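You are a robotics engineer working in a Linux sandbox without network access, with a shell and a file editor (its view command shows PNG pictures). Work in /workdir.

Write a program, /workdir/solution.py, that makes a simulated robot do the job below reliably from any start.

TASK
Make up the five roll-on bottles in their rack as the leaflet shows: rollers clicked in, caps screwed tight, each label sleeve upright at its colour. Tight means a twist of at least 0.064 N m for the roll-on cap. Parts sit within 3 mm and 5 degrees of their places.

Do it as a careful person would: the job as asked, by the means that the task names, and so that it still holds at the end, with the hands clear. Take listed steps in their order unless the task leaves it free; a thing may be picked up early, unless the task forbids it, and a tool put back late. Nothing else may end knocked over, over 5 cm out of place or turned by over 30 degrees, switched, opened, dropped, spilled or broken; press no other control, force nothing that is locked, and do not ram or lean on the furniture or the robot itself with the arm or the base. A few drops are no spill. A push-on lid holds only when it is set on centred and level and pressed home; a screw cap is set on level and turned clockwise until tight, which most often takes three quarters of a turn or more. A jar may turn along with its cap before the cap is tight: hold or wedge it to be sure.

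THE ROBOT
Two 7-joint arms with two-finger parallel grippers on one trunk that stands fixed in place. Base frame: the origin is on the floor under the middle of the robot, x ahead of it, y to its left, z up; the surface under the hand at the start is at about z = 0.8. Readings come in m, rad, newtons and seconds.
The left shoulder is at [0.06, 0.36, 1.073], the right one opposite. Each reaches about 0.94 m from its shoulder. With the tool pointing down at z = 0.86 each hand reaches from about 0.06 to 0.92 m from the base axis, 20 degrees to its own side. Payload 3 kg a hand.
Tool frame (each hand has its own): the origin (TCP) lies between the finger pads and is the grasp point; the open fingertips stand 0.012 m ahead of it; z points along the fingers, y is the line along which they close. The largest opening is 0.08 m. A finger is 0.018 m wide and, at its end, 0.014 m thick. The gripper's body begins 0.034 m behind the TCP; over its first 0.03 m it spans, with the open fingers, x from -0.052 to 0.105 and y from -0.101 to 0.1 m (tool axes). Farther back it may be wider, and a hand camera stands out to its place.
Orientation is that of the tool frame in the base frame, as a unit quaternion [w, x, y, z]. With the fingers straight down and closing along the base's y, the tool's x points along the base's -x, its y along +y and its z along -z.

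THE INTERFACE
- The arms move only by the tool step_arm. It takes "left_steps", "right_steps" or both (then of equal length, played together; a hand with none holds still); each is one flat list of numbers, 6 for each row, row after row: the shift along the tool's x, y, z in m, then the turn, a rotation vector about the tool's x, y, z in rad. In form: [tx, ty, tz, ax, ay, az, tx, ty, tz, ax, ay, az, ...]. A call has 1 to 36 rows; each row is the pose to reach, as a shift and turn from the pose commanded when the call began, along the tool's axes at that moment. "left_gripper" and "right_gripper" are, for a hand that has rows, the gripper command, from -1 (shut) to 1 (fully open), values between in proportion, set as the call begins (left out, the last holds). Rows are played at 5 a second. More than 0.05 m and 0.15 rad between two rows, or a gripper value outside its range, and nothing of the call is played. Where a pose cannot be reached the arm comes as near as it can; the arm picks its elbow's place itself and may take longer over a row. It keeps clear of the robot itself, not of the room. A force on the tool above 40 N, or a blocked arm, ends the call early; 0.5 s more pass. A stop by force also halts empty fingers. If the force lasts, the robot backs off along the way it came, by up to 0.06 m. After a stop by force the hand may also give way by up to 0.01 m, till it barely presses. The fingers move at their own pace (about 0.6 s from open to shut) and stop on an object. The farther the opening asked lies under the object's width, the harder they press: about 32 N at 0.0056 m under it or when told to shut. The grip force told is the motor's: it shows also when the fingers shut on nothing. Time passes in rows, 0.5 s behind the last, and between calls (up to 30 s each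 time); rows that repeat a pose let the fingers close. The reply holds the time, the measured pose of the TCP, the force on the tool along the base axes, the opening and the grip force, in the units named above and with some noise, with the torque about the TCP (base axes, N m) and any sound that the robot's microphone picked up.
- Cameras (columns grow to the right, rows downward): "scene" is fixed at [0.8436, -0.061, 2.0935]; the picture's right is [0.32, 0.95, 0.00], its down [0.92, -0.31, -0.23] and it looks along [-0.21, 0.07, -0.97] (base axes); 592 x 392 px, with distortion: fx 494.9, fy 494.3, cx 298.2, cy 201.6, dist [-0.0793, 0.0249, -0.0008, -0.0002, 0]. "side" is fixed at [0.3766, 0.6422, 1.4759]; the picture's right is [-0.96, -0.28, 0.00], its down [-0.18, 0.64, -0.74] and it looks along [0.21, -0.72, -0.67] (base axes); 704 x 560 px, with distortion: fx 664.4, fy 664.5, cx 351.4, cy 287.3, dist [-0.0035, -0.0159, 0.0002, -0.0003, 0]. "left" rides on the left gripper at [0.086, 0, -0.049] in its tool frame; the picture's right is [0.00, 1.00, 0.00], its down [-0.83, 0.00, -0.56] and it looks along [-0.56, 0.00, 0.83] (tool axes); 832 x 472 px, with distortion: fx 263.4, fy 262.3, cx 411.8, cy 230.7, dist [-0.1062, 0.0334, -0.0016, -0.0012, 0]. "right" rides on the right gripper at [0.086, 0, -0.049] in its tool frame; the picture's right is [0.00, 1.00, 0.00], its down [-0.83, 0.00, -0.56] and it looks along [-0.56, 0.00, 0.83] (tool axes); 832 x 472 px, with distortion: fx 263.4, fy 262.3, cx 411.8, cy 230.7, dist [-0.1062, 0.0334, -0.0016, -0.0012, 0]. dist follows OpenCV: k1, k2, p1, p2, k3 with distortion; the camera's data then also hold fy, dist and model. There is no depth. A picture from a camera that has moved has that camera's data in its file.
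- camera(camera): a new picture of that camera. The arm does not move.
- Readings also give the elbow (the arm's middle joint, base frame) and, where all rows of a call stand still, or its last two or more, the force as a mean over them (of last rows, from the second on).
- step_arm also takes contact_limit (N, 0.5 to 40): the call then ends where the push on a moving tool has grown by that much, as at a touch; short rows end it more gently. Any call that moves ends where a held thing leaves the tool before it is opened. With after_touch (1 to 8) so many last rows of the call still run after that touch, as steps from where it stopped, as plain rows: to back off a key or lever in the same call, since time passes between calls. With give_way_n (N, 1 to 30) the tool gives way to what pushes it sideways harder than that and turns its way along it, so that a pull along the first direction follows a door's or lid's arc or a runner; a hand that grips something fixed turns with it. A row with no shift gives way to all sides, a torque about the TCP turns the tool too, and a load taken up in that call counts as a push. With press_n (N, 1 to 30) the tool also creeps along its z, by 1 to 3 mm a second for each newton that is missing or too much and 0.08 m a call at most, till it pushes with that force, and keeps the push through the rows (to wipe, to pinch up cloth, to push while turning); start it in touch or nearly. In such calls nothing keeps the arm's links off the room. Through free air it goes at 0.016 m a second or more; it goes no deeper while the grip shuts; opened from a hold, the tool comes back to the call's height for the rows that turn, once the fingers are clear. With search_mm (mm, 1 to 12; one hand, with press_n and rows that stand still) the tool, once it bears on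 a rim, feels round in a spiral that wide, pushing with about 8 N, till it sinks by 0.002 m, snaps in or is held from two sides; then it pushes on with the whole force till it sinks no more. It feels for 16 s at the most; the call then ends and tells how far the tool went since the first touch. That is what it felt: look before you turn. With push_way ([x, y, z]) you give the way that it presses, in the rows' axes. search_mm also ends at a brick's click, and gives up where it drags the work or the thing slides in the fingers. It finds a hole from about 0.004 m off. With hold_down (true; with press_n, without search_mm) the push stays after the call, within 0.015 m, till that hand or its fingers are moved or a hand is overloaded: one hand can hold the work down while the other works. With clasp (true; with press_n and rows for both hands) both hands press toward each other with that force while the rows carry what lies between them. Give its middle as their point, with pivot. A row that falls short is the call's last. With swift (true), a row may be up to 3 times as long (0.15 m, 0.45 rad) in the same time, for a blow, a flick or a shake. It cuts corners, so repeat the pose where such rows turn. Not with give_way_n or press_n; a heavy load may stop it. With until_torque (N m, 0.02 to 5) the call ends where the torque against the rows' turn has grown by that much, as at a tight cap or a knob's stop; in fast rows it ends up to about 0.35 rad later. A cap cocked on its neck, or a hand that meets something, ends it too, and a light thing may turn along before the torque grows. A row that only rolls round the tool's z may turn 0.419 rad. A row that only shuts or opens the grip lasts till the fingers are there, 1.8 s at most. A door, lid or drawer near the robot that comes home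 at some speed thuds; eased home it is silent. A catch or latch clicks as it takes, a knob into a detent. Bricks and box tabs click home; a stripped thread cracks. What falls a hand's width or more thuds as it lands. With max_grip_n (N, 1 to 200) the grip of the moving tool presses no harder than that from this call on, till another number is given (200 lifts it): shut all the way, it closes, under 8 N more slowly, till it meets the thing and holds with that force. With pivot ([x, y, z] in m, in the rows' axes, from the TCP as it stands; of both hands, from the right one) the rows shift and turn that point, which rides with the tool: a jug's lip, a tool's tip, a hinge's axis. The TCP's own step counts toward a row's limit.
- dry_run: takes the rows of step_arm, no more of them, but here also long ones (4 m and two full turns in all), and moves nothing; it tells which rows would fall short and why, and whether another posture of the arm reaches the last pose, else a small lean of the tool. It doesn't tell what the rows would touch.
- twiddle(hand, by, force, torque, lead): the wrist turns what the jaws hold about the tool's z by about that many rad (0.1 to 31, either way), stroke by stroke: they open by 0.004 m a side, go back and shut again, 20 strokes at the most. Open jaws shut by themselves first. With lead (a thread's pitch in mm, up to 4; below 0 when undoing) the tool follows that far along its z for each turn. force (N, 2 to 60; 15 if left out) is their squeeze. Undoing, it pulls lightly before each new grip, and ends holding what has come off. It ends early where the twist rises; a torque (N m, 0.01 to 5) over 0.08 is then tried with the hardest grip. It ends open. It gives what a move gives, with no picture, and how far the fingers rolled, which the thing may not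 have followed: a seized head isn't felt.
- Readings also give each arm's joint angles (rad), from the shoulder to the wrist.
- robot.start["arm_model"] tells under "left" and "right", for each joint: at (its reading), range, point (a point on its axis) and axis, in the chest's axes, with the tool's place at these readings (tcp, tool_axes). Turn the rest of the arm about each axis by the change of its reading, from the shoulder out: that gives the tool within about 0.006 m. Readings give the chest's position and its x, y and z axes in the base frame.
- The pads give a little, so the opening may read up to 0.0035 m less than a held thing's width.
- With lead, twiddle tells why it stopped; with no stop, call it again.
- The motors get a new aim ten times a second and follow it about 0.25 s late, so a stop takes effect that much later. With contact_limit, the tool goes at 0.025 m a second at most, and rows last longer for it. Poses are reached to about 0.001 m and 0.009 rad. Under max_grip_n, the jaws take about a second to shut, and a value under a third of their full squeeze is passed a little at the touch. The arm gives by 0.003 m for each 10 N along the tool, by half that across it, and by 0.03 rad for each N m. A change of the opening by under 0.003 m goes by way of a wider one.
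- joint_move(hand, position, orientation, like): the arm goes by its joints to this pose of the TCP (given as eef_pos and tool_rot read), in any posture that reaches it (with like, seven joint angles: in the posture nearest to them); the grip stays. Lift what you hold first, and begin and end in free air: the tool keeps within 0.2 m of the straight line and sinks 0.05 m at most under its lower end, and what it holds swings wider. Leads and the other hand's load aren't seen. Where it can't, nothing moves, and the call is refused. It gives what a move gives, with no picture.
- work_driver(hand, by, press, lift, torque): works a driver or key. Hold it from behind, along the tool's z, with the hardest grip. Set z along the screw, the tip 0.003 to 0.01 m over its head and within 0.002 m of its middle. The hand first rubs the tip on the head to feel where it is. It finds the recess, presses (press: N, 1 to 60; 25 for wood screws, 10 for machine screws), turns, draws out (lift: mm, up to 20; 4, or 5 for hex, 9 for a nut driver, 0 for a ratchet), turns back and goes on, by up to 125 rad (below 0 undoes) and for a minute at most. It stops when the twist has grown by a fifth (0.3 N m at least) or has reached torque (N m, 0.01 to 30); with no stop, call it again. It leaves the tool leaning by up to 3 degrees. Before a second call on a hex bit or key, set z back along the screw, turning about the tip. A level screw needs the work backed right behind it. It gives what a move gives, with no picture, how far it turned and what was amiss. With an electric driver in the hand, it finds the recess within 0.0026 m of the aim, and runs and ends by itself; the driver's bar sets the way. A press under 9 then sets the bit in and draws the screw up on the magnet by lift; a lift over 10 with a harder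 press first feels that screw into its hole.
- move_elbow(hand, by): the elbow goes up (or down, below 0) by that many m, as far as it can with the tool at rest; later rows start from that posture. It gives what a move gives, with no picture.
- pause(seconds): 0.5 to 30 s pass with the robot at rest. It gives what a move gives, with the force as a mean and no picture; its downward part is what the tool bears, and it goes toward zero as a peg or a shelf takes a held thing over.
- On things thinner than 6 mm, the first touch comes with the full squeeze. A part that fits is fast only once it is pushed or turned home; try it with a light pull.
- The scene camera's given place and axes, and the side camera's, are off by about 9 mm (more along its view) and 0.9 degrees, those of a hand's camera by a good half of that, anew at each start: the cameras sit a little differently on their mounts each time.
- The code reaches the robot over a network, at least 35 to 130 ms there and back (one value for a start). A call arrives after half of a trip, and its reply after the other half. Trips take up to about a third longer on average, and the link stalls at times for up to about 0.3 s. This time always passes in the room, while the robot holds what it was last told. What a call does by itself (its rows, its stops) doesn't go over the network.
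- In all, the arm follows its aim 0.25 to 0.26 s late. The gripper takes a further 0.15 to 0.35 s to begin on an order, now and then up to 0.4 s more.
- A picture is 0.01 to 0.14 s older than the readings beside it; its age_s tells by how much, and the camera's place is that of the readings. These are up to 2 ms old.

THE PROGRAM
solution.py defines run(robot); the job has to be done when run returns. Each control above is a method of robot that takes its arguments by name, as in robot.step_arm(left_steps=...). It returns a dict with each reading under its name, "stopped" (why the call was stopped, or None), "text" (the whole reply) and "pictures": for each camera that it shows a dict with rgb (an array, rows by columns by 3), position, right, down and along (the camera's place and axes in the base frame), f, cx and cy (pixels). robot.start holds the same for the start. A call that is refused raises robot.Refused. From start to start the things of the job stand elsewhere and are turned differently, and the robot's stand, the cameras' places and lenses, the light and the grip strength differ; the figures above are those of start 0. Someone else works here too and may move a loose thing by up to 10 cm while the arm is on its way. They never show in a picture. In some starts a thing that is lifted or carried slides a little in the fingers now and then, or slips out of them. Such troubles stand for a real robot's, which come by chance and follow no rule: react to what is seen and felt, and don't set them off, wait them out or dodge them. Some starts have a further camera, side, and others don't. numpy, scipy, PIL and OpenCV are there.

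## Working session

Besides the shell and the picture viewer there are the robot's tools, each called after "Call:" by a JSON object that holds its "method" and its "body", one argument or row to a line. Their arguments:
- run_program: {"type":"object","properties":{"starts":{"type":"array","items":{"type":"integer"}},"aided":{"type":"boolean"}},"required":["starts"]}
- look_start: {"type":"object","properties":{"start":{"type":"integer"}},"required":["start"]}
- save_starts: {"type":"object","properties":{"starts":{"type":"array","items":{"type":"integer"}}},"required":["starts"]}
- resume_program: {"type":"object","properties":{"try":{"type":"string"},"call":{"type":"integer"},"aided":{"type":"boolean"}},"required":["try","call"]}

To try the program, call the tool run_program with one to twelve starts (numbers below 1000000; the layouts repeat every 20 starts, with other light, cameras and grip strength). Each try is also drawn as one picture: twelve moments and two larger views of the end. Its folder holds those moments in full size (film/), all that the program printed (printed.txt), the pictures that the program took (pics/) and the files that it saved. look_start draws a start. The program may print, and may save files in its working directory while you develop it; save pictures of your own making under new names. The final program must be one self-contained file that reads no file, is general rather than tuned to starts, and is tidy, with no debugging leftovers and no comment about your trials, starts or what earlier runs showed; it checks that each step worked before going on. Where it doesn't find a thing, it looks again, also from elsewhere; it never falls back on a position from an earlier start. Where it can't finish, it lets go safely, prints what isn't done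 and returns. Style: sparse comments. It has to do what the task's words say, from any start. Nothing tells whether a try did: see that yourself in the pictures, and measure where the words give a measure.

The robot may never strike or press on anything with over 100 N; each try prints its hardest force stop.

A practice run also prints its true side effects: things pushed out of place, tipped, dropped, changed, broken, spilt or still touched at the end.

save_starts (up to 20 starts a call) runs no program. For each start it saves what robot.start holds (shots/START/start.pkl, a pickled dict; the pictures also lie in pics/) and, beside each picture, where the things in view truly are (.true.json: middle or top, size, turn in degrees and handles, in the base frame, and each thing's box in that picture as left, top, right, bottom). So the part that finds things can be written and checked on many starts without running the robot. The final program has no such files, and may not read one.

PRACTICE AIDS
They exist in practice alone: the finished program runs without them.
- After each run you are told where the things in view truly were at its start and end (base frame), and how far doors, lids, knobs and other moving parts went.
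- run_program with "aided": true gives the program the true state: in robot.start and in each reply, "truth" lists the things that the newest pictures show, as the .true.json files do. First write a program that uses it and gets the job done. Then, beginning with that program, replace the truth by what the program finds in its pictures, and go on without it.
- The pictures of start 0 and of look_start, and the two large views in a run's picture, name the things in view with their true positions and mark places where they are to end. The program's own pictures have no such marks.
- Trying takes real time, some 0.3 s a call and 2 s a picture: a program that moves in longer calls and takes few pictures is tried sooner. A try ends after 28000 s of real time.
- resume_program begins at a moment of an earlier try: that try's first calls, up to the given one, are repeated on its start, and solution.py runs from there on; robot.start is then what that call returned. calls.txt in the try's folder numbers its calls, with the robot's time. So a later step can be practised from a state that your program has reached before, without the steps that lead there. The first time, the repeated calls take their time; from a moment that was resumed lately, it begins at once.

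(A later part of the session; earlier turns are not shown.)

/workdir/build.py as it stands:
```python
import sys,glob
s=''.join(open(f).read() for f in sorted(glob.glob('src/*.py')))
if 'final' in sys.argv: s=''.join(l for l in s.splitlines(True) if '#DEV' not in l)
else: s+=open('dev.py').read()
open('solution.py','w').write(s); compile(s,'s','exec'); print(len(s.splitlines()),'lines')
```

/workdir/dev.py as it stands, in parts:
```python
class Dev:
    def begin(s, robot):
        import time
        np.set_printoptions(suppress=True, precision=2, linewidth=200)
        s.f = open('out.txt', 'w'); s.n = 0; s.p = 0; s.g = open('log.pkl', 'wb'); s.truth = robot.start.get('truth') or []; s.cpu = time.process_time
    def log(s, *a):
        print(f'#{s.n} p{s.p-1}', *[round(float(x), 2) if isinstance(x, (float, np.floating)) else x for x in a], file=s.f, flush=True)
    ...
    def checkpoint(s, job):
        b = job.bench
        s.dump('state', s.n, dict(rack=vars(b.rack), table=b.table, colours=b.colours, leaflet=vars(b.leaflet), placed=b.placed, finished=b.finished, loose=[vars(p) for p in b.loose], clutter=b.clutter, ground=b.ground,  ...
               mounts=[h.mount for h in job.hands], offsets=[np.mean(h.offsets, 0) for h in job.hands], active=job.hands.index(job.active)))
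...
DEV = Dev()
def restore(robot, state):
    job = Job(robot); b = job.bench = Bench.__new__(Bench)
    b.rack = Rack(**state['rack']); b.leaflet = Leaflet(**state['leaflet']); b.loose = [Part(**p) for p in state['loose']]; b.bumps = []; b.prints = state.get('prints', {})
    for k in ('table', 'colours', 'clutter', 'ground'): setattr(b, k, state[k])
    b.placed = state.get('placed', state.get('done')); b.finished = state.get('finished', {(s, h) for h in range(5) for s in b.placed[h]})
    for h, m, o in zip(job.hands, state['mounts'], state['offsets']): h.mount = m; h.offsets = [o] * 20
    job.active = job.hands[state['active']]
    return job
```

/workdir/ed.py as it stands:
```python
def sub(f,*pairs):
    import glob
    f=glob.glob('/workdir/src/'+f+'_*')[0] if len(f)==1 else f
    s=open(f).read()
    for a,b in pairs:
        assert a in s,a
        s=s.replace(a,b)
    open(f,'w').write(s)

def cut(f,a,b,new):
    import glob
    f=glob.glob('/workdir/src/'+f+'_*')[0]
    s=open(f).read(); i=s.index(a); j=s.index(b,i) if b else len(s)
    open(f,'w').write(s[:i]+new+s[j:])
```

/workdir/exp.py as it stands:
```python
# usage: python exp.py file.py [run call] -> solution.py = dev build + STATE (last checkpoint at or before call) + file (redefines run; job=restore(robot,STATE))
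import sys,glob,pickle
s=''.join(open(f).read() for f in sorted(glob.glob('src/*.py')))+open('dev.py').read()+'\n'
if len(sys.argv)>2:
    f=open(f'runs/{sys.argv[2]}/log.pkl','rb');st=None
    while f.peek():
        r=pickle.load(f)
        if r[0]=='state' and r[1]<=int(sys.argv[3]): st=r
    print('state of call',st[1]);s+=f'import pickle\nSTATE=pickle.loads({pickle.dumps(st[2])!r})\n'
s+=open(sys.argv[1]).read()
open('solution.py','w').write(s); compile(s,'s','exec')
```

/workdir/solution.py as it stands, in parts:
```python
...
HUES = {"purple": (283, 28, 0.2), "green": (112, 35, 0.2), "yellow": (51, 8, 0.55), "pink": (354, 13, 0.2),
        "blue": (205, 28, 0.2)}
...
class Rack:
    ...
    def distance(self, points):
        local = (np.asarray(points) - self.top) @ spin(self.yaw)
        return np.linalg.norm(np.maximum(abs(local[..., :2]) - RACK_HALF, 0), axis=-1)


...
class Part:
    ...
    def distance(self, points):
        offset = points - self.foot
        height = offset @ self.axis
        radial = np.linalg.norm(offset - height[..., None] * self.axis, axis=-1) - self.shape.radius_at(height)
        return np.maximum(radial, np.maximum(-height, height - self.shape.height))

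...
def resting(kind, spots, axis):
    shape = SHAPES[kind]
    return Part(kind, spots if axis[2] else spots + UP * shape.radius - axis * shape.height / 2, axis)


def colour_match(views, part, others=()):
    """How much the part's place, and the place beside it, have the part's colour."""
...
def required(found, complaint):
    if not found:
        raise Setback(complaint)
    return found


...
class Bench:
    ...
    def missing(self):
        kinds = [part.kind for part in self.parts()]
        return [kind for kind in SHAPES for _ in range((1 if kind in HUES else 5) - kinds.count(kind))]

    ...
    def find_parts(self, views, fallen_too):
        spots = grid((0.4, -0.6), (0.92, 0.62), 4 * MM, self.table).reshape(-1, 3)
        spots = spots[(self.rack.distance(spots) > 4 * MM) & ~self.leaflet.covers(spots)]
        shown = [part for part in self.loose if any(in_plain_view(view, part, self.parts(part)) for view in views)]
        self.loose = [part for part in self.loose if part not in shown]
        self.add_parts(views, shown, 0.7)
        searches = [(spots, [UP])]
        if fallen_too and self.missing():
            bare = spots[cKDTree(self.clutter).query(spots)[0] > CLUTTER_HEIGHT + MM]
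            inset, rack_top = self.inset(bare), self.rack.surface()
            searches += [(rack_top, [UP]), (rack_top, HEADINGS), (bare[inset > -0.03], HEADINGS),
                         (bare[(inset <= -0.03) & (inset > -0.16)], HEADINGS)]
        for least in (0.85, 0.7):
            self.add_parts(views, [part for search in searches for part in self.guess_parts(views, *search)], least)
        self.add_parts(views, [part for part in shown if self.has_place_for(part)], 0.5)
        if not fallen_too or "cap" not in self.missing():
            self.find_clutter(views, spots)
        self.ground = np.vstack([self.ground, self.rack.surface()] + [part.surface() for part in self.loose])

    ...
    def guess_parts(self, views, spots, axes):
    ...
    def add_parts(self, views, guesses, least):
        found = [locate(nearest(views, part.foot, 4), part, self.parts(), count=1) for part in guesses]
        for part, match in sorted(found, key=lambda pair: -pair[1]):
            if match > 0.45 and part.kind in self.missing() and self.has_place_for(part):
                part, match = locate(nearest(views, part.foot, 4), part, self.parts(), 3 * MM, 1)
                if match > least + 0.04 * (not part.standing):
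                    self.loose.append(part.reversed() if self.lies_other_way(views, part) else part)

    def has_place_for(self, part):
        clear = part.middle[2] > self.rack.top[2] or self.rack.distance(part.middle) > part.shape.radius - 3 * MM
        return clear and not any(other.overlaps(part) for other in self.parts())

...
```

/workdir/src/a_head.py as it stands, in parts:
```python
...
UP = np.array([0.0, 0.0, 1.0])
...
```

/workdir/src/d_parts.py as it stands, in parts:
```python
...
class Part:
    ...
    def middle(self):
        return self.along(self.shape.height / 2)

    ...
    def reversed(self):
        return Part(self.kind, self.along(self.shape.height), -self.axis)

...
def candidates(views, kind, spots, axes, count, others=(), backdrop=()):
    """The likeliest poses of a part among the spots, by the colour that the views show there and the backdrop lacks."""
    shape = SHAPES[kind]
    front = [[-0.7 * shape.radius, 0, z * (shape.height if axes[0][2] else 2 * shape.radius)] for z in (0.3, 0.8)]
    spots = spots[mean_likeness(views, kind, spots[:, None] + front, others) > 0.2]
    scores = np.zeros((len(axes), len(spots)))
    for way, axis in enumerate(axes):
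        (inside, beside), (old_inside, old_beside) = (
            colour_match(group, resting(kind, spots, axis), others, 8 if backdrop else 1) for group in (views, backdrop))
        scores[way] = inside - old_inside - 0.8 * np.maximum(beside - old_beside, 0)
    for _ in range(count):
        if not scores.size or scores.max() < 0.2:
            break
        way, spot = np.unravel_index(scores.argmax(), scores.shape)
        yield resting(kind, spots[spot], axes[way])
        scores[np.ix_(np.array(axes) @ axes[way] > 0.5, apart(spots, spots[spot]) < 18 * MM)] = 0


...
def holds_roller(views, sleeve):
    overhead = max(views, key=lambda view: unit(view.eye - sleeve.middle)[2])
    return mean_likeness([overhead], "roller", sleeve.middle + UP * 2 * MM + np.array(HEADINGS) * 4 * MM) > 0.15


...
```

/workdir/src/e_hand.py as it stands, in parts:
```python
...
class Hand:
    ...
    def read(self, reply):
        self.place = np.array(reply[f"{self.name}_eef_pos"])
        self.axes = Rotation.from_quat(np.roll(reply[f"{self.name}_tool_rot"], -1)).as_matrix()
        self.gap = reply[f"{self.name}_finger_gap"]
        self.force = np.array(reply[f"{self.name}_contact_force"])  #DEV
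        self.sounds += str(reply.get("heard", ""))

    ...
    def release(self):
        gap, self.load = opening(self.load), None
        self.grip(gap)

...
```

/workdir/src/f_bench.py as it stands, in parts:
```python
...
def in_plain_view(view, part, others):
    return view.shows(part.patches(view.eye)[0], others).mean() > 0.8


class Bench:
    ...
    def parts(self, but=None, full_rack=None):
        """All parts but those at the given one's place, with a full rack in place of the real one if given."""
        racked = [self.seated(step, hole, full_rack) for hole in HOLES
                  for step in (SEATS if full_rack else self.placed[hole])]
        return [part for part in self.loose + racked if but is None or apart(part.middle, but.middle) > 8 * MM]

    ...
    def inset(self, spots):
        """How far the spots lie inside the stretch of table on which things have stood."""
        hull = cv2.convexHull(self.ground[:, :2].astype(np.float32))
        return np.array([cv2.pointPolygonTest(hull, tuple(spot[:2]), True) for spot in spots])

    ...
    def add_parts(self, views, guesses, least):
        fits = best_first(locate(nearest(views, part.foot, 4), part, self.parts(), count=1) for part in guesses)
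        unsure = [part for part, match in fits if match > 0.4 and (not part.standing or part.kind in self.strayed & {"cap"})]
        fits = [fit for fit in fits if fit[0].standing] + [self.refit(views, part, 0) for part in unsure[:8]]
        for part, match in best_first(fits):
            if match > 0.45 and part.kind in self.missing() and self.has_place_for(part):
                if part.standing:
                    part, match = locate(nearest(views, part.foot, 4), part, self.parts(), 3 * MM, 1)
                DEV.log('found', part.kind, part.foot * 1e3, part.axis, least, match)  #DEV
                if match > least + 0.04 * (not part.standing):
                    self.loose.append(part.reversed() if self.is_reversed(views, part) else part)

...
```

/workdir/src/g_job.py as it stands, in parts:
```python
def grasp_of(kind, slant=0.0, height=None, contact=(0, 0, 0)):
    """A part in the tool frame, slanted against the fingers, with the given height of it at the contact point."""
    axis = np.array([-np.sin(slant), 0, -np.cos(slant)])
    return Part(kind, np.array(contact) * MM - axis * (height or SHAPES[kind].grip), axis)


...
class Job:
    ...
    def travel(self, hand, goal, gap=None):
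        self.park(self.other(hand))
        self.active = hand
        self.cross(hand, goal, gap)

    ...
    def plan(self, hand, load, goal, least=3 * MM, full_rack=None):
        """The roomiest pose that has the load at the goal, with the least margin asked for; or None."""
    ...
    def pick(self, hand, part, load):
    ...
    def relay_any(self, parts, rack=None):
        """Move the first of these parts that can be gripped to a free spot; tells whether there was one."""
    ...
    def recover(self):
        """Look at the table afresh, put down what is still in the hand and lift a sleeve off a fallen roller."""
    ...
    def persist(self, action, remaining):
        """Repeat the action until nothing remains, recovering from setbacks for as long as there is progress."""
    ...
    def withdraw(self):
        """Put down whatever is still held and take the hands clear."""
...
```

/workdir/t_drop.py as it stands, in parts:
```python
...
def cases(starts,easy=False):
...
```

```bash
cd /workdir && sed -n 290,570p src/g_job.py
```

```text
        hand.go(hand.pose.at_height(home.place[2] + 0.014), home.shifted(UP * 0.014))
        hand.grip(0)
        hand.lower(home.shifted(UP * -(6 + force) * MM), force)
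        DEV.log('proud', seat.kind, (hand.place[2] - home.place[2]) * 1e3)  #DEV
        required(hand.place[2] > home.place[2] - 2.5 * MM, f"the {seat.name} is not in its place")
        return hand.place[2] - home.place[2]

    def click_roller(self, hand, seat):
        for force in (12, 22, 32):
            proud = self.press_top(hand, seat, force)
            if (proud < 1.2 * MM and "snap" in hand.sounds) or (proud < 0.8 * MM and force > 20):
                return
        raise Setback("the roller does not click in")

    def turn_cap(self, hand, seat, proud, angle):
        """Turn the cap in strokes, pressing so that the bottle stays put; tells whether the twist rose."""
        def free(yaw):
            return self.has_room(hand, Pose(seat.along(CAP_GRIP), yaw), opening(seat), seat)

        way, total, stopped = np.sign(angle), 0.0, None
        first, last = (side * 0.1 * next((k for k in range(17) if not free(side * 0.1 * (k + 1))), 17)
                       for side in (way, -way))
        required(abs(first - last) > 0.5, "there is no room to turn the cap")
        while abs(total) < abs(angle) and not stopped:
            start = Pose(seat.along(CAP_GRIP + np.clip(proud - MM - CAP_LEAD * total, 0, CAP_TRAVEL)), first)
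            if abs(hand.gap - opening(seat)) > 2 * MM:
                hand.grip(opening(seat))
            if hand.place[2] > start.place[2] + 8 * MM:
                required(not hand.lower(Pose(start.place, hand.pose.yaw)), "the fingers miss the cap")
            hand.go(start)
            hand.settle(start, 0.45 * MM)
            hand.grip(0)
            required(hand.gap > seat.shape.radius * 1.7, "the cap is not on its bottle")
            stroke = first - last - 0.2 * way
            press = CAP_PRESS * (1.3 if way < 0 else 1 if proud - CAP_LEAD * (total + stroke) < 1.5 * MM else 0.5)
            stopped = hand.twist(stroke, 0.2, press, CAP_TORQUE * (2 - way))
            if way > 0 and "torque" in (stopped or ""):
                stopped = hand.twist(np.clip(hand.pose.yaw - last, 0.2, 0.4), 0.05, CAP_PRESS, CAP_TORQUE)
            total += first - hand.pose.yaw
            DEV.log('stroke', total, hand.place * 1e3, stopped)  #DEV
            if hand.place[2] < start.place[2] - CAP_LEAD * (first - hand.pose.yaw) - 3.5 * MM:
                self.free_cap(hand, seat)
        self.open_wide(hand, seat)
        return "torque" in (stopped or "")

    def free_cap(self, hand, seat):
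        """The rim of a cap that has slid up between the pads can lodge behind one: push the open fingers past it."""
        def free(yaw):
            return all(self.has_room(hand, Pose(seat.along(2 * MM), yaw - turn), gap, seat) for turn in (0, 0.2))

        gap = opening(seat) + 8 * MM
        yaw = min(filter(free, np.arange(-1.5, 1.6, 0.1)), key=lambda yaw: abs(yaw - hand.pose.yaw), default=0.7)
        hand.grip(opening(seat))
        hand.go(Pose(hand.place, yaw))
        hand.grip(gap)
        hand.twist(0.2, 0.03, 29, 1)
        DEV.log('FREED', hand.place * 1e3, hand.force)  #DEV
        hand.go(Pose(seat.along(CAP_GRIP), hand.pose.yaw))

    def tighten_cap(self, hand, hole, just_placed):
        seat = self.bench.seated("cap", hole)
        proud = CAP_TRAVEL if just_placed else self.press_top(hand, seat, 3)
        if not just_placed:
            self.look_at_hole(hand, hole)
            if proud > CAP_DOWN:
                self.turn_cap(hand, seat, proud, min(proud - CAP_TRAVEL, 0) / CAP_LEAD - 2)
                self.look_at_hole(hand, hole)
                seat, proud = self.bench.seated("cap", hole), CAP_TRAVEL
        required(self.turn_cap(hand, seat, proud, proud / CAP_LEAD + 2 * np.pi), "the cap does not come tight")
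        required(self.press_top(hand, seat, 3) < CAP_DOWN, "the cap has seized before it is down")

    def look_at_hole(self, hand, hole):
        self.travel(hand, Pose(at(self.bench.rack.hole(hole), self.safe_height(hand))), 0.05)
        view = hand.look()
        required(self.bench.find_rack([view]), "the rack is not in sight")
        return view

    def finish(self, hand, step, hole, just_placed=False):
        """Make a placed part fast and see that it sits right."""
        if not just_placed:
            hand.sounds = ""
            self.look_at_hole(hand, hole)
        seat = self.bench.seated(step, hole)
        if step == "roller":
            self.click_roller(hand, seat)
        elif step == "cap":
            self.tighten_cap(hand, hole, just_placed)
        elif step == "bottle" and not just_placed:
            required(self.press_top(hand, seat, 4) < 2.5 * MM, "the bottle does not go down")
        elif step == "sleeve" and not just_placed:
            rim = Pose(seat.along(seat.shape.height + TIP), required(self.plan_insertion(
                hand, grasp_of(seat.kind), step, hole), "there is no room to push the sleeve down").yaw)
            self.travel(hand, rim.shifted(UP * 0.05), 2 * SHAPES["cap"].radius + 2 * MM)
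            hand.settle(rim.shifted(UP * 0.047))
            hand.lower(rim, 6)
        match = self.bench.seat_match([self.look_at_hole(hand, hole)], step, hole)
        DEV.log('seated', step, hole, match)  #DEV
        felt = step in ("roller", "cap") or (step == "bottle" and not just_placed)
        required(match > (0.17 if felt else 0.4), f"the {seat.name} does not look right")
        self.bench.finished.add((step, hole))

    def install(self, hand, part, load, step, hole):
        DEV.log('INSTALL', hand.name, step, hole, part.foot * 1e3, load.axis)  #DEV
        self.pick(hand, part, load)
        hand.sounds = ""
        self.insert(hand, step, hole)
        hand.release()
        self.bench.note_placed(step, hole)
        self.finish(hand, step, hole, just_placed=True)

    def serves(self, hand, rack, hole, spare=0.0):
        return hand.works_at(Pose(rack.hole(hole) + UP * 0.06), spare)

    def in_reach(self, rack, spare):
        return all(any(self.serves(hand, rack, hole, spare) for hand in self.hands)
                   and self.bench.leaflet.distance(rack.hole(hole)) > 0.03 + spare for hole in HOLES)

    def pull_rack(self, cramped=()):
        """Slide the rack the least distance that brings every hole within reach and gives the cramped parts room."""
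        bench = self.bench
        shifts = sorted(grid((-0.06, -0.04), (0, 0.04), 2 * MM, 0).reshape(-1, 3), key=np.linalg.norm)
        goals = (Rack(bench.rack.top + shift, bench.rack.yaw) for shift in shifts)
        goals = (goal for goal in goals if all(goal.distance(part.middle) > 0.045 for part in cramped))
        goal = required(next((goal for goal in goals if self.in_reach(goal, 0.01)), None), "the rack is out of reach")
        DEV.log('PULL', (goal.top - bench.rack.top) * 1e3)  #DEV
        if self.relay_any(self.shut_in_by(goal), goal):
            return

        def hold(hole):
            if hole % 1:
                return Pose(bench.rack.hole(hole) + UP * 3 * MM, wrap(2 * bench.rack.yaw + np.pi) / 2)
            return Pose(bench.rack.hole(hole) + UP * (0.062 if "cap" in bench.placed[hole] else 0.04), 0.3)

        # Pinch the wood between two holes, or else take hold of a bottle that stands in one.
        holds = [hole for hole in (2, 1, 3, 0, 4) if bench.placed[hole]] or [1.5, 2.5, 0.5, 3.5]
        hole, hand = required(next(((hole, hand) for hole in holds for hand in self.hands
                                    if hand.reaches(hold(hole), -4 * MM)), None), "the rack is out of reach")
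        gap, lift = (HOLE_PITCH - 14 * MM, UP * 0.013) if hole % 1 else (opening(grasp_of("bottle")), UP * 0.035)
        self.travel(hand, hold(hole).shifted(UP * 0.05), gap)
        bench.find_rack([hand.look()])
        if apart(hold(hole).place, hand.place) > 5 * MM:
            raise Setback("the rack has been moved")
        hand.go(hold(hole).shifted(lift))
        hand.settle(hold(hole).shifted(lift))
        if hand.lower(hold(hole)):
            raise Setback("the fingers miss their hold on the rack")
        hand.grip(0)
        hand.follow(hand.pose.way_to(hold(hole).shifted(goal.top - bench.rack.top), 4 * MM, 0.1), contact_limit=15)
        hand.grip(gap)
        self.rise(hand)
        bench.rack = goal
        bench.find_rack([hand.look()])

    def relay_any(self, parts, rack=None):
        """Move the first of these parts that can be gripped to a free spot; tells whether there was one."""
        for least, part in product((3 * MM, 0.5 * MM), parts):
            for hand in sorted(self.hands, key=lambda hand: apart(hand.shoulder, part.foot)):
                if self.plan_grasp(hand, part, least):
                    self.relay(hand, part, hand, rack)
                    return True
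        return False

    def shut_in_by(self, rack):
        """The loose parts that are in this rack's way, or could not be gripped once it is full."""
        def free(part):
            return part.kind == "bottle" or any(self.plan(hand, load, part, 3 * MM, rack)
                                                for load in grasps_for(part)[:3] for hand in self.hands)

        return [part for part in self.bench.loose if rack.distance(part.middle) < 0.09 and (
            not free(part) or (rack is not self.bench.rack and rack.distance(part.surface()).min() < 6 * MM))]

    def takers(self, hole):
        hands = [hand for hand in self.hands if self.serves(hand, self.bench.rack, hole)]
        return sorted(hands, key=lambda hand: apart(hand.shoulder, self.bench.rack.hole(hole)))

    def advance(self, step):
        """Put one more part of this step in its place, or bring one to the hand that can."""
        bench, choices = self.bench, []
        wanted = {hole: bench.seated(step, hole).kind for hole in HOLES if step not in bench.placed[hole]}
        parts = required([part for part in bench.loose if part.kind in wanted.values()], f"a {step} is missing")
        for part in parts:
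            grasps = {hand: load for hand in self.hands if (load := self.plan_grasp(hand, part))}
            for hole in [hole for hole, kind in wanted.items() if kind == part.kind]:
                takers = self.takers(hole)
                for (hand, load), taker in product(grasps.items(), takers):
                    cost = 8 * (taker is not hand) + 20 * apart(load.axis, UP) + len(grasps) + len(takers) \
                        + 0.5 * (hand is not self.active) + apart(taker.shoulder, bench.rack.hole(hole)) \
                        - apart(self.other(hand).shoulder, part.foot)
                    choices.append((cost, hand, part, load, taker, hole))
        if not choices:
            bench.bumps = []
            crowd = sorted(bench.loose, key=lambda other: apart(other.middle, parts[0].middle))
            crowd = [other for other in crowd if apart(other.middle, parts[0].surface()).min() < 0.04]
            if not self.relay_any(crowd):
                required(bench.rack.distance(parts[0].middle) < 0.04, f"a {step} is out of reach")
                self.pull_rack(parts[:1])
            return
        _, hand, part, load, taker, hole = min(choices, key=lambda choice: choice[0])
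        if taker is hand and (load.axis[2] == -1 or self.plan_insertion(hand, load, step, hole, 3 * MM)):
            self.install(hand, part, load, step, hole)
        else:
            self.relay(hand, part, taker if part.upright else hand)

    def act(self):
        bench, to_do = self.bench, self.bench.to_do()
        DEV.checkpoint(self)  #DEV
        step = to_do[0][0] if to_do else None
        unfinished = [hole for hole in HOLES if (step, hole) in to_do and step in bench.placed[hole]]
        if not to_do:
            self.survey()
        elif not self.in_reach(bench.rack, 0 if any(bench.placed) else 6 * MM):
            self.pull_rack()
        elif unfinished:
            self.finish(self.takers(unfinished[0])[0], step, unfinished[0])
        elif step != "bottle" or not self.relay_any(self.shut_in_by(bench.rack)):
            self.advance(step)

    def recover(self):
        """Look at the table afresh, put down what is still in the hand and lift a sleeve off a fallen roller."""
        hand = self.active
        if hand.load is None and hand.gap > 5 * MM:
            hand.grip(hand.gap + 4 * MM)
        self.survey()
        if hand.load:
            self.set_down(hand, self.plan_spot(hand, hand.load, hand.place, hand))
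            self.survey()
        if self.relay_any(self.bench.hideouts):
            self.survey()

    def persist(self, action, remaining):
        """Repeat the action until nothing remains, recovering from setbacks for as long as there is progress."""
        least, failures, upset = remaining(), 0, False
        while remaining() and failures < PATIENCE:
            try:
                if upset and self.bench:
                    self.recover()
                upset = False
                action()
                failures += 0.25
            except (Setback, ValueError) as setback:
                DEV.log('SETBACK', setback)  #DEV
                print(f"Setback: {setback}.")
                upset, failures = True, failures + 1
            if remaining() < least:
                least, failures = remaining(), 0

    def withdraw(self):
        """Put down whatever is still held and take the hands clear."""
        for hand in (self.other(self.active), self.active):
            with suppress(Setback):
                if hand.load:
                    hand.lower(hand.pose.at_height(self.table + TIP))
                    hand.release()
            with suppress(Setback):
                self.park(hand)

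    def work(self):
        self.persist(self.get_bearings, lambda: self.bench is None)
        if self.bench:
            self.persist(self.act, lambda: len(self.bench.to_do()) or not self.just_surveyed)
        self.withdraw()
        if self.bench is None:
            print("Not done: the rack was not found, so no bottle is made up.")
        elif self.bench.to_do():
            print("Not done:", ", ".join(f"{step} at {self.bench.colours[hole]}" for step, hole in self.bench.to_do()))
        else:
            print("All five bottles are made up.")


def run(robot):
    DEV.begin(robot)  #DEV
    Job(robot).work()
```

```bash
cd /workdir && cat ds.py; echo ----; cat t_drop.py; echo ----; cat t_drop.sh; echo ----; cat tmp/q6.py; echo ---; cat capangle.py; echo ---; cat show.sh; cat t_plan.py
```

```text
import glob,pickle,time
exec(''.join(open(f).read() for f in sorted(glob.glob('src/[a-g]_*.py'))))
from mont import mont
np.set_printoptions(suppress=True,precision=2,linewidth=170)
cals=pickle.load(open('tmp/cals.pkl','rb'))
def kind_of(n): return 'bottle' if n.endswith('bottle') else 'roller' if 'insert' in n else 'cap' if 'cap' in n else n.split()[0] if 'sleeve' in n else None
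def load(s):
    f=f'runs/013_start{s}/log.pkl';L=pickle.load(open(f,'rb'));V={}
    for h in ('left','right'):
        off,m,top,yaw=cals[f,h]; V[h]=[View(l[1],off,m,.08) for l in L if l[0]==h]
    T={tuple(t['centre']):kind_of(t['name']) for l in L for t in l[3] if kind_of(t['name'])}
    return V,Rack(top,yaw),[(k,at(c,.8)) for c,k in T.items()]
STARTS=(101,103,106,108,112,115,116,118)
def start0(run):
    L=pickle.load(open(glob.glob(f'runs/{run}*/log.pkl')[0],'rb'))
    try: off,m=pickle.load(open('tmp/cal_s0.pkl','rb'))
    except FileNotFoundError:
        S=[l for l in pickle.load(open(glob.glob('runs/005*/log.pkl')[0],'rb')) if l[0]=='left'];m=np.zeros(6)
        off=np.mean([l[2][0]+l[2][1]@CAMERA_PLACE-l[1]['position'] for l in S],0)
        print(calibrate([View(l[1],off,m,.08) for l in S],Rack(np.array([.71,.001,.828]),np.radians(-95))));pickle.dump((off,m),open('tmp/cal_s0.pkl','wb'))
    return [(View(l[1],off,m,.08),l[2]) for l in L]
def overlay(v,p,size=360,text='',half=None):
    pts=v.project(p.contour(v.eye)[0]);c=v.project(p.middle);h=half or max(abs(pts-c).max()*1.2,10);z=size/2/h
    A=np.array([[-z,0,size/2+c[0]*z],[0,-z,size/2+c[1]*z]])
    im=cv2.warpAffine(v.rgb[...,::-1],A,(size,size),flags=cv2.INTER_CUBIC);im=(255*(im/255)**.7).astype(np.uint8)
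    for q in pts@A[:,:2].T+A[:,2]: cv2.circle(im,tuple((q*16).astype(int)),22,(0,255,0),-1,cv2.LINE_AA,4)
    cv2.putText(im,text,(3,15),0,.5,(255,255,0),1);return im
class _D:
    quiet=False
    def log(s,*a):
        if not s.quiet: print(*[round(float(x), 2) if isinstance(x, (float, np.floating)) else x for x in a])
DEV=_D()
def runlog(run):
    d=glob.glob(f'runs/{run}')[0];f=open(d+'/log.pkl','rb');P=[];S=[]
    files=[x for x in sorted(glob.glob(d+'/pics/*.png'),key=lambda x:int(x.split('/')[-1].split('_')[0])) if '/000_' not in x and '_scene' not in x]
    while True:
        try: r=pickle.load(f)
        except EOFError: break
        if r[0]=='pic':
            _,n,h,pic,off,m,gap,pl,ax,load=r
            if len(P)>=len(files): continue
            v=View({**pic,'rgb':cv2.imread(files[len(P)])[...,::-1]},off,m,gap);v.n=n;v.hand=h;v.place=pl;v.axes=ax;v.load=load and Part(**load)
            v.held=load and Part(v.load.kind,pl+ax@v.load.foot,ax@v.load.axis);P.append(v)
        else: S.append(r[1:])
    for v in P: v.mount=[u for u in P if u.hand==v.hand][-1].mount
    return P,S
def bench_of(s):
    b=Bench.__new__(Bench);b.rack=Rack(**s['rack']);b.leaflet=Leaflet(**s['leaflet']);b.loose=[Part(**p) for p in s['loose']]
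    for k in('table','colours','placed','finished','clutter','ground'): setattr(b,k,s.get(k,s.get('done')))
    b.bumps=[];b.strayed=set();b.backdrop=[];b.prints=s.get('prints',{});return b
def up(v): return cv2.rotate(v.rgb[...,::-1].copy(),cv2.ROTATE_180)

def events(run,word):
    import re
    for l in open(glob.glob(f'runs/{run}')[0]+'/out.txt'):
        w=l.split()
        if l[0]=='#' and w[2]==word: yield int(w[0][1:]),int(w[1][1:]),w[3:],[np.array(a.split(),float) for a in re.findall(r'\[([-\d. e]+)\]',l)]
def state_at(S,n): return bench_of([s for k,s in S if k<n][-1])
class FakeRobot:
    start=pickle.load(open(glob.glob('shots/*/start.pkl')[0],'rb'))
def job_of(b):
    j=Job(FakeRobot());j.bench=b;return j
----
exec(open('ds.py').read())
import sys
cv2.setNumThreads(1)
DEV.quiet=True
LAB=pickle.load(open('tmp/labels.pkl','rb'))
def cases(starts,easy=False):
    for s in starts:
        run=f'035_start{s}';P,S=runlog(run)
        n0,p0=[(n,p) for n,p,w,a in events(run,'leaflet')][0]
        first=P[p0-15:p0-12]+P[p0-7:p0-4]
        fp=[Part(w[0],a[0]*MM) for n,p,w,a in events(run,'found') if n==n0 and float(w[-1])>float(w[-2])]
        bd=[v.without(p.surface() for p in fp) for v in first]
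        for step in SEATS:
            U,L=LAB[run,step];L=[(Part(**l[0]),*l[1:]) for l in L]
            for j,(n,p) in enumerate(U):
                V=P[p-7:p+1];b0=state_at(S,n);b0.find_rack(V)
                for t in L:
                    if not t[4] or (t[0].kind!=step and t[0].kind not in HUES) or (t[0].standing and t[0].foot[2]<.81)!=easy: continue
                    b=copy(b0);b.loose=b0.loose+[l[0] for l in L if l is not t];b.first=(first,fp);b.backdrop=bd
                    extra=Counter(b.missing())-Counter([t[0].kind])
                    b.missing=lambda b=b,extra=extra: list((Counter(Bench.missing(b))-extra).elements())
                    yield s,step,j,b,V,t
                for v in V: v.maps={}
if len(sys.argv)>1:
    import os
    for s,step,j,b,V,t in cases(sys.argv[1:]):
        if os.environ.get('ONLY') and str(round(t[2][0]*1e3)) not in os.environ['ONLY'].split(): continue
        t0=time.process_time();known=list(b.loose);b.find_parts(V,True)
        new=[p for p in b.loose if not any(q.kind==p.kind and np.linalg.norm(q.middle-p.middle)<8*MM for q in known)]
        ok=[p for p in new if p.kind==t[0].kind and np.linalg.norm(p.middle-t[2])<6*MM]
        print(s,t[0].kind,(t[2]*1e3).round(),j,*[('%.1f'%(np.linalg.norm(p.middle-t[2])*1e3),'%.1f'%(p.axis@t[0].axis)) for p in ok],'OK' if ok else 'MISS',*[('FALSE',p.kind,(p.middle*1e3).round(),bool(p.standing)) for p in new if p not in ok],'%.0fs'%(time.process_time()-t0),flush=True)
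----
export OMP_NUM_THREADS=1 OPENBLAS_NUM_THREADS=1
python - 120 121 122 123 < t_drop.py > tmp/d1.txt 2>&1 &
python - 125 126 129 135 < t_drop.py > tmp/d2.txt 2>&1 &
wait
cat tmp/d1.txt tmp/d2.txt > tmp/d.txt; grep -c OK tmp/d.txt; grep -v "OK [0-9]*s$" tmp/d.txt | sort | cut -c1-150; awk '{s+=$NF} END {print s/NR}' tmp/d.txt
----
import sys;A=sys.argv[1:];sys.argv=sys.argv[:1]
exec(open('t_drop.py').read())
for s in A:
    seen=set()
    for s,step,j,b,V,t in cases([s],True):
        if step=='sleeve' or (step,j) in seen: continue
        seen.add((step,j));b.loose=b.loose+[t[0]];b.strayed={step}
        b.loose=[p for i,p in enumerate(b.loose) if not any(q.kind==p.kind and apart(q.middle,p.middle)<.02 for q in b.loose[i+1:])]
        n=len(b.loose);b.missing=lambda:[step]*(len(b.loose)==n);got=[];DEV.log=lambda *a:got.append(a)
        sp=grid((0.4,-0.6),(0.92,0.62),4*MM,b.table).reshape(-1,3);sp=sp[(b.rack.distance(sp)>4*MM)&~b.leaflet.covers(sp)]
        b.add_parts(V,b.guess_parts(V,sp,True),.66)
        for p in b.loose[n:]:
            print(s,j,p.kind,(p.middle*1e3).round(),int(p.standing),'m %.2f old %.2f'%(got[-1][-1],locate(nearest(b.backdrop,p.foot,4),p,(),3*MM,1)[1]),'plain',sum(in_plain_view(v,p,b.parts(p)) for v in V),np.round(colour_match(V,p,b.parts(p)),2),np.round(colour_match(b.backdrop,p),2),flush=True)
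            cv2.imwrite(f'tmp/fp_{s}_{step}_{j}.png',overlay(nearest(V,p.foot,1)[0],p,180,f'{s} {step} {j}',half=40))
    print(s,len(seen))
---
import glob,re,sys,numpy as np
R=[]
for d in sorted(glob.glob('runs/'+sys.argv[1]+'_*')):
    L=open(d+'/out.txt').read().split('\n');cur=None;o=[]
    for l in L:
        if 'INSTALL' in l: cur=[] if ' cap ' in l else None;tot=None
        if cur is None: continue
        if 'stroke' in l: tot=float(l.split()[3])
        if 'proud cap' in l and len(cur)>10:
            k=next(i for i,c in enumerate(cur) if c[2]);rel=lambda c:c[0]-c[1]
            j=max(i for i,c in enumerate(cur) if c[2])
            a=720-((rel(cur[-1])-rel(cur[k-1])+180)%360-180)
            o.append('%d(b%d,last %d)'%(a,(cur[-1][1]-cur[j-1][1]+180)%360-180,(cur[j-1][0]-cur[-1][0])%360));R.append(a);cur=None;continue
        l=l.split('MOVED')[0]
        c=re.search(r' cap\[[^]]*\] y(-?\d+)',l);b=re.search(r'ttle\[[^]]*\] y(-?\d+)',l)
        if c and b: cur.append((int(c.group(1)),int(b.group(1)),'until' in l))
    print(d[5:],*o)
print(np.sort(R))
---
#!/bin/bash
# show.sh run from to [width]
awk -v a=$2 -v b=$3 '{n=$1; sub("#","",n); if (n+0>=a && n+0<=b) print}' runs/$1/out.txt | sed -E 's/ +/ /g; s/ T \S+//; s/\[ /[/g; s/conta=3.0/c/; s/stopped in row [0-9]+ \(\w+ hand\)://' | cut -c1-${4:-170}
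import sys;A=sys.argv[1:];sys.argv=sys.argv[:1]
exec(open('plansim.py').read())
import io,contextlib
LAB=pickle.load(open('tmp/labels.pkl','rb'))
def states(run):
    f=open(f'runs/{run}/log.pkl','rb');S=[]
    while f.peek():
        r=pickle.load(f)
        if r[0]=='state': S.append(r[1:])
    return S
def step_of(k): return 'sleeve' if k in HUES else k
def setup(run,step,t,S):
    U,L=LAB[run,step];b=state_at(pickle.loads(pickle.dumps(S)),U[0][0]);order=list(SEATS);k=order.index(step)
    b.loose=[p for p in b.loose if order.index(step_of(p.kind))>k and not p.overlaps(t)]+[t]
    hole=b.colours.index(t.kind) if step=='sleeve' else min(HOLES,key=lambda h:apart(b.rack.hole(h),t.middle))
    b.placed=[order[:k+(h!=hole)] for h in HOLES];b.finished={(s,h) for h in HOLES for s in b.placed[h]}
    b.ground=np.vstack([b.ground,t.surface()])
    j=Sim(FakeRobot());j.bench=b;j.trace=[];j.picks=j.relays=0;j.range=99;j.pulls=[];j.moves=();return j
def attempt(j,step):
    o=io.StringIO();b=j.bench
    left=lambda:sum(s==step for s,h in b.to_do())
    with contextlib.redirect_stdout(o): j.persist(j.act,left)
    return ('FAIL' if left() else 'ok'),j.relays,j.pulls,dict(Counter(x[9:60] for x in o.getvalue().split('\n') if x)) or ''
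for s in A:
    run=f'035_start{s}';S=states(run)
    for step in SEATS:
        for l in LAB[run,step][1]:
            t=Part(**l[0])
            if l[4] and step_of(t.kind)==step:
                t0=time.time();r=attempt(setup(run,step,t,S),step)
                if r[0]!='ok' or r[1]>1 or r[2] or r[3]: print(s,t.kind,(t.middle*1e3).round(),l[3],*r,'%.0fs'%(time.time()-t0),flush=True)
```

```bash
cd /workdir && cat > tmp/q7.py <<'E'
import sys;A=sys.argv[1:];sys.argv=sys.argv[:1]
exec(open('t_drop.py').read())
C=Counter()
for s,step,j,b,V,t in cases(A):
    p=t[0];n=sum(in_plain_view(v,p,b.parts(p)) for v in V);C[n]+=1
    if n<=2 or p.foot[2]>.82: print(s,p.kind,j,(p.middle*1e3).round(),n,b.inset(p.middle[None]).round(3))
print(sorted(C.items()))
E
export OMP_NUM_THREADS=1 OPENBLAS_NUM_THREADS=1
(time python - 120 121 122 123 125 126 129 135 < tmp/q7.py) > tmp/q7.txt 2>&1 &
(time timeout 500 python - 120 121 122 123 < tmp/q6.py) > tmp/q6.txt 2>&1 ; wait; cat tmp/q7.txt tmp/q6.txt
```

```text
120 yellow 0 [685. -48. 841.] 5 [0.05]
120 yellow 1 [685. -48. 841.] 5 [0.05]
120 yellow 2 [685. -48. 841.] 8 [0.05]
122 roller 0 [528. 140. 808.] 1 [0.]
122 roller 0 [704.  23. 837.] 6 [0.06]
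122 roller 1 [704.  23. 837.] 5 [0.06]
122 roller 2 [704.  23. 837.] 8 [0.06]
122 blue 0 [634. -80. 813.] 2 [0.12]
122 blue 1 [634. -80. 813.] 3 [0.12]
122 blue 2 [634. -80. 813.] 3 [0.12]
123 bottle 0 [757. 195. 862.] 3 [0.06]
123 bottle 1 [757. 195. 862.] 4 [0.06]
123 bottle 2 [757. 195. 862.] 4 [0.06]
125 cap 0 [595. -77. 816.] 5 [0.03]
125 cap 1 [595. -77. 816.] 8 [0.03]
125 cap 2 [595. -77. 816.] 7 [0.03]
126 roller 0 [615. 205. 808.] 0 [0.11]
126 roller 1 [615. 205. 808.] 0 [0.11]
126 roller 2 [615. 205. 808.] 0 [0.11]
129 bottle 0 [659. 262. 812.] 0 [0.08]
129 bottle 1 [659. 262. 812.] 0 [0.08]
129 bottle 2 [659. 262. 812.] 0 [0.08]
129 roller 0 [742. 196. 840.] 6 [0.07]
129 roller 0 [683. 187. 808.] 0 [0.09]
129 roller 1 [742. 196. 840.] 4 [0.07]
129 roller 1 [683. 187. 808.] 0 [0.09]
129 roller 2 [742. 196. 840.] 5 [0.07]
129 roller 2 [683. 187. 808.] 0 [0.09]
135 bottle 0 [699.  20. 862.] 5 [0.06]
135 bottle 1 [699.  20. 862.] 4 [0.06]
135 bottle 2 [699.  20. 862.] 8 [0.06]
135 roller 0 [645.  98. 809.] 0 [0.11]
135 roller 1 [645.  98. 809.] 0 [0.11]
135 roller 2 [645.  98. 809.] 1 [0.11]
135 cap 0 [ 573. -114.  816.] 4 [0.04]
135 cap 1 [ 573. -114.  816.] 8 [0.04]
135 cap 2 [ 573. -114.  816.] 7 [0.04]
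[(np.int64(0), 11), (np.int64(1), 2), (np.int64(2), 1), (np.int64(3), 9), (np.int64(4), 22), (np.int64(5), 25), (np.int64(6), 19), (np.int64(7), 11), (np.int64(8), 17)]

real	0m30.700s
user	0m29.398s
sys	0m0.747s
120 0 bottle [585. -13. 812.] 0 m 0.78 old 0.23 plain 4 [0.45 0.13] [0.18 0.04]
120 1 bottle [415. 305. 812.] 0 m 0.73 old 0.00 plain 1 [0.39 0.1 ] [0. 0.]
120 1 roller [678. -40. 836.] 0 m 0.72 old 0.64 plain 5 [0.56 0.05] [0.58 0.02]
120 6
121 0 bottle [586.  70. 812.] 0 m 0.76 old 0.01 plain 4 [0.3  0.05] [0.04 0.  ]
121 1 bottle [ 425. -414.  812.] 0 m 0.85 old 0.00 plain 0 [0.74 0.49] [0. 0.]
121 1 roller [765. 217. 836.] 0 m 0.84 old 0.55 plain 2 [0.73 0.45] [0.95 0.68]
121 2 roller [767. 154. 836.] 0 m 1.11 old 0.54 plain 2 [0.63 0.46] [0.94 0.72]
121 6
122 0 bottle [585. -16. 812.] 0 m 0.71 old 0.21 plain 4 [0.42 0.04] [0.17 0.08]
122 1 bottle [ 485. -548.  812.] 0 m 0.88 old 0.24 plain 1 [0.65 0.12] [0.09 0.1 ]
122 3
123 0 bottle [517. -42. 812.] 0 m 0.71 old 0.00 plain 6 [0.48 0.17] [0.   0.41]
123 2 bottle [541.  55. 812.] 0 m 0.79 old 0.96 plain 1 [0.72 0.  ] [0.67 0.  ]
123 0 roller [ 904. -172.  808.] 0 m 0.80 old 0.09 plain 5 [0.4  0.22] [0.09 0.06]
123 1 roller [ 901. -171.  808.] 0 m 0.74 old 0.02 plain 4 [0.38 0.17] [0.05 0.06]
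123 2 roller [848. -97. 812.] 1 m 0.74 old 0.57 plain 6 [0.91 0.57] [0.91 0.58]
123 6

real	7m49.645s
user	7m47.102s
sys	0m1.910s
```

```bash
cd /workdir && export OMP_NUM_THREADS=1 OPENBLAS_NUM_THREADS=1; (timeout 560 python - 120 122 123 121 < t_plan.py > tmp/p1.txt 2>&1 &  timeout 560 python - 129 125 126 135 < t_plan.py > tmp/p2.txt 2>&1; wait); cat tmp/p1.txt tmp/p2.txt | cut -c1-200; cat plansim.py
```

```text
120 roller [640.  38. 808.] 90 ok 2 []  1s
122 bottle [587.  53. 812.] 90 ok 2 []  4s
122 roller [647. -27. 808.] 90 ok 2 []  8s
Traceback (most recent call last):
  File "<stdin>", line 30, in <module>
  File "<stdin>", line 22, in attempt
  File "<string>", line 1563, in persist
  File "<string>", line 1554, in recover
AttributeError: 'Bench' object has no attribute 'hideouts'
129 roller [742. 196. 840.] 0 ok 2 []  14s
125 bottle [663.   0. 812.] 90 ok 3 []  9s
Traceback (most recent call last):
  File "<stdin>", line 30, in <module>
  File "<stdin>", line 22, in attempt
  File "<string>", line 1563, in persist
  File "<string>", line 1554, in recover
AttributeError: 'Bench' object has no attribute 'hideouts'
import sys
exec(open('ds.py').read())
DEV.quiet=True;DEV.checkpoint=lambda j:None
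def first_state(run):
    f=open(glob.glob(f'runs/{run}')[0]+'/log.pkl','rb')
    while True:
        r=pickle.load(f)
        if r[0]=='state': return r[2]
RUNS={0:'016_start20',1:'021_start21',2:'023_start22',3:'020_start23',4:'023_start64',5:'023_start45',6:'016_start46',7:'023_start27',8:'023_start28',9:'021_start49',10:'021_start50',11:'020_start31',12:'016_start52',13:'023_start33',14:'020_start34',15:'016_start35',16:'020_start36',17:'023_start37',18:'021_start38',19:'023_start39'}
class Sim(Job):
    def note(s,*a): s.trace.append(' '.join(map(str,a)))
    def travel(s,hand,goal,gap=None):
        s.active=hand;hand.place,hand.axes=goal.place,goal.axes
    def rise(s,hand): pass
    def survey(s): s.just_surveyed=True
    def park(s,h): pass
    def pick(s,hand,part,load):
        s.just_surveyed=False
        s.travel(hand,required(s.plan(hand,load,part,0),'no room to grip'))
        s.picks+=1
        if s.picks in s.moves and shove(s.bench,part,s.rng): s.note('moved',part.kind,part.foot);raise Setback('moved')
        hand.load=load;s.bench.loose.remove(part)
    def set_down(s,hand,goal):
        required(s.plan(hand,hand.load,goal,MM),'no room to set down');hand.load=None;s.bench.loose.append(goal);s.relays+=1;s.note('relay',goal.kind,goal.foot)
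    def insert(s,hand,step,hole): s.travel(hand,required(s.plan_insertion(hand,hand.load,step,hole),f'no room to put in {step} {hole}'))
    def finish(s,hand,step,hole,just_placed=False):
        if step=='cap':
            seat=s.bench.seated(step,hole)
            free=lambda y:s.has_room(hand,Pose(seat.along(CAP_GRIP),y),opening(seat),seat)
            r=sum(next((k for k in range(17) if not free(d*.1*(k+1))),17) for d in (1,-1));s.range=min(s.range,r)
            required(r>5,'no room to turn')
            s.bench.rack=Rack(s.bench.rack.top+unit(at(seat.foot-hand.shoulder,0))*.9*MM,s.bench.rack.yaw)
        s.bench.finished.add((step,hole))
    def pull_rack(s,*a):
        r=s.bench.rack;Job.pull_rack(s,*a)
        if s.bench.rack is not r: s.note('pull',(s.bench.rack.top-r.top)*1e3,sum(map(len,s.bench.placed)));s.pulls.append((int(apart(s.bench.rack.top,r.top)*1e3),sum(map(len,s.bench.placed))))
Hand.play=lambda s,*a,**k:None
Hand.go=Hand.settle=Hand.look=lambda s,*a,**k:None
Bench.find_rack=lambda s,v:True
def fits(b,p,gap):
    return b.rack.distance(p.foot)>p.shape.radius+gap and b.leaflet.distance(p.foot)>.04 and (not len(b.clutter) or apart(b.clutter,p.foot).min()>p.shape.radius-MM) and all(apart(o.foot,p.foot)>o.shape.radius+p.shape.radius+gap for o in b.loose if o is not p)
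def shove(b,p,rng):
    old=p.foot
    for _ in range(100):
        p.foot=old+spin(rng.uniform(0,7))[:,0]*rng.uniform(.04,.1)
        if fits(b,p,GAP) and b.inset([p.foot])[0]>-.1 and p.foot[0]>b.clutter[:,0].min()-.02:
            b.ground=np.vstack([b.ground,p.surface()]);return True
    p.foot=old
GAP=3*MM
def make(seed,shuffle):
    rng=np.random.default_rng(seed);b=bench_of(first_state(RUNS[seed%20]));b.placed=[[] for _ in HOLES];b.finished=set()
    for kind in b.missing():
        p=Part(kind,b.loose[0].foot);b.loose.append(p);shove(b,p,rng)
    if shuffle:
        for p in b.loose*2:
            old=p.foot
            for _ in range(50):
                p.foot=old+at(rng.uniform(-.06,.06,2),0)
                if fits(b,p,18*MM) and b.inset([p.foot])[0]>0: break
            else: p.foot=old
    if shuffle and seed%3==0:
        for _ in range(200):
            r=Rack(b.rack.top+spin(rng.uniform(0,7))[:,0]*rng.uniform(.04,.1),b.rack.yaw)
            if all(r.distance(p.foot)>p.shape.radius+GAP for p in b.loose) and min(b.leaflet.distance(q) for q in r.surface())>3*MM:
                b.rack=r;b.ground=np.vstack([b.ground,r.surface()]);break
    j=Sim(FakeRobot());j.bench=b;j.trace=[];j.rng=rng;j.picks=j.relays=0;j.range=99;j.pulls=[];j.moves=set(rng.integers(1,21,2)) if shuffle else ()
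    return j
def trial(seed,shuffle=True):
    import io,contextlib
    j=make(seed,shuffle);o=io.StringIO();t=time.time()
    spare=max([s for s in range(-30,30) if j.in_reach(j.bench.rack,s*MM)],default=-99)
    with contextlib.redirect_stdout(o): j.work()
    out=[l for l in o.getvalue().split('\n') if l and 'moved' not in l and 'All five' not in l]
    print(seed,'FAIL' if j.bench.to_do() else 'ok','spare',spare,'relays',j.relays,'range',j.range,'pulls',j.pulls,'%.0fs'%(time.time()-t),dict(Counter(x[:60] for x in out)) or '',flush=True)
    return j
if len(sys.argv)>2:
    for seed in range(int(sys.argv[1]),int(sys.argv[2])): trial(seed,seed>=20)
```

```bash
cd /workdir && cat > tmp/edit1.py <<'E'
exec(open('ed.py').read())
sub('f',("""        self.add_parts(views, shown, 0.7)
        self.strayed.update(self.missing() if fallen_too else ())
        for least in (0.85, 0.7):
            self.add_parts(views, self.guess_parts(views, spots, fallen_too), least)
        self.add_parts(views, [part for part in shown if self.has_place_for(part)], 0.5)
        self.hideouts = [part for part in self.loose
                         if part.kind in HUES and "roller" in self.missing() and holds_roller(views, part)]
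""","""        self.add_parts(views, [part for part in shown if part.standing], 0.7)
        self.strayed.update(self.missing() if fallen_too else ())
        lying = [part for part in shown if not part.standing]
        self.add_parts(views, [*lying, *self.guess_parts(views, spots, fallen_too)], 0.85)
        self.hideouts = [part for part in self.loose
                         if part.kind in HUES and "roller" in self.missing() and holds_roller(views, part)]
        self.add_parts(views, [*lying, *self.guess_parts(views, spots, fallen_too)], 0.7)
        self.add_parts(views, [part for part in shown if self.has_place_for(part)], 0.5)
"""),
("""        unsure = [part for part, match in fits if match > 0.4 and (not part.standing or part.kind in self.strayed & {"cap"})]
""","""        unsure = [part for part, match in fits if (not part.standing or part.kind in self.strayed & {"cap"})
                  and match > 0.4 and sum(in_plain_view(view, part, ()) for view in views) > 1]
"""))
sub('d',("""        (inside, beside), (old_inside, old_beside) = (
            colour_match(group, resting(kind, spots, axis), others, 8 if backdrop else 1) for group in (views, backdrop))
""","""        part, doubt = resting(kind, spots, axis), 8 if backdrop else 1
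        inside, beside = colour_match(views, part, others, doubt)
        old_inside, old_beside = colour_match(backdrop, part, others, doubt)
"""))
sub('g',("required(bench.rack.distance(parts[0].middle) < 0.04,","required(0 < bench.rack.distance(parts[0].middle) < 0.04,"))
sub('/workdir/ds.py',("b.backdrop=[];b.prints","b.backdrop=[];b.hideouts=[];b.prints"))
sub('/workdir/dev.py',("b.bumps = []; b.prints","b.bumps = []; b.strayed = set(); b.backdrop = []; b.hideouts = []; b.prints"))
E
python - < tmp/edit1.py && python build.py final && python lint.py; cp tmp/final_033.py solution.py
export OMP_NUM_THREADS=1 OPENBLAS_NUM_THREADS=1; (timeout 560 python - 120 122 123 121 < t_plan.py > tmp/p1.txt 2>&1 &  timeout 560 python - 129 125 126 135 < t_plan.py > tmp/p2.txt 2>&1; wait); cat tmp/p1.txt tmp/p2.txt | cut -c1-200
```

```text
1575 lines
unused globals {'SLEEVE', 'run', 'hole'}
unused attrs {'__init__'}
unknown attrs set()
long lines []
120 roller [640.  38. 808.] 90 ok 2 []  1s
122 bottle [587.  53. 812.] 90 ok 2 []  4s
122 roller [647. -27. 808.] 90 ok 2 []  8s
122 roller [704.  23. 837.] 127 FAIL 0 [] {'a roller is out of reach.': 7} 14s
123 cap [ 714. -271.  812.] 90 ok 2 []  0s
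121 cap [590.   5. 812.] 90 ok 4 []  6s
121 cap [624.  20. 812.] 90 ok 3 []  3s
129 roller [742. 196. 840.] 0 ok 2 []  14s
125 bottle [663.   0. 812.] 90 ok 3 []  9s
125 roller [677. -89. 808.] 90 FAIL 1 [] {'the rack is out of reach.': 7} 9s
```

```bash
cd /workdir && cat > tmp/e9.py <<'E'

def run(robot):
    DEV.begin(robot)
    rng = np.random.default_rng(int(abs(robot.start['left_eef_pos'][1]) * 1e6) + int(robot.start['pictures']['left']['f'] * 100))
    job = Job(robot)
    job.persist(job.get_bearings, lambda: job.bench is None)
    b = job.bench
    def fallen(): return [p for p in b.loose if not p.upright]
    def tidy():
        DEV.checkpoint(job)
        required(not b.missing(), 'missing %s' % b.missing())
        if fallen(): required(job.relay_any(fallen()), 'cannot grip')
    def left(): return 2 * len(b.missing()) + sum(1 + p.standing for p in fallen())
    def shuffled(kinds):
        L = [p for p in b.loose if p.kind in kinds]; rng.shuffle(L); return L
    for kinds in (['cap'], list(HUES), ['roller']):
        try:
            DEV.checkpoint(job)
            if kinds == ['roller']:
                hand, part, sleeve = next((h, p, s) for p in shuffled(kinds) for s in shuffled(HUES) for h in job.hands
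                    if job.plan(h, grasp_of('roller'), p) and job.plan(h, grasp_of('roller'), Part('roller', s.foot + UP * .035)))
                job.pick(hand, part, grasp_of('roller'))
                job.travel(hand, job.plan(hand, hand.load, Part('roller', sleeve.foot + UP * .035), 0))
                hand.release()
            else:
                job.relay_any(shuffled(kinds))
                b.strayed.clear(); b.loose.append(b.loose.pop().reversed())
                for _ in range(3):
                    if not b.loose[-1].upright: required(job.relay_any(b.loose[-1:]), 'inject: cannot grip')
                b.loose.pop()
        except Setback as e:
            print('inject', kinds[0], e); DEV.log('SETBACK', 'inject', e)
        DEV.log('INJECTED', kinds[0])
        job.persist(tidy, left)
        with suppress(Setback): job.recover()
        print(kinds[0], DEV.n, b.missing(), [(p.kind, p.axis) for p in fallen()])
    job.withdraw()
E
python exp.py tmp/e9.py && python lint.py | head -5
```

```text
unused globals {'SLEEVE', 'run', 'hole', 'restore'}
unused attrs {'__init__', 'cpu'}
unknown attrs set()
long lines [1609, 1611, 1617, 1620, 1621, 1625, 1626, 1627, 1628, 1629, 1638, 1640, 1648, 1665]
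```

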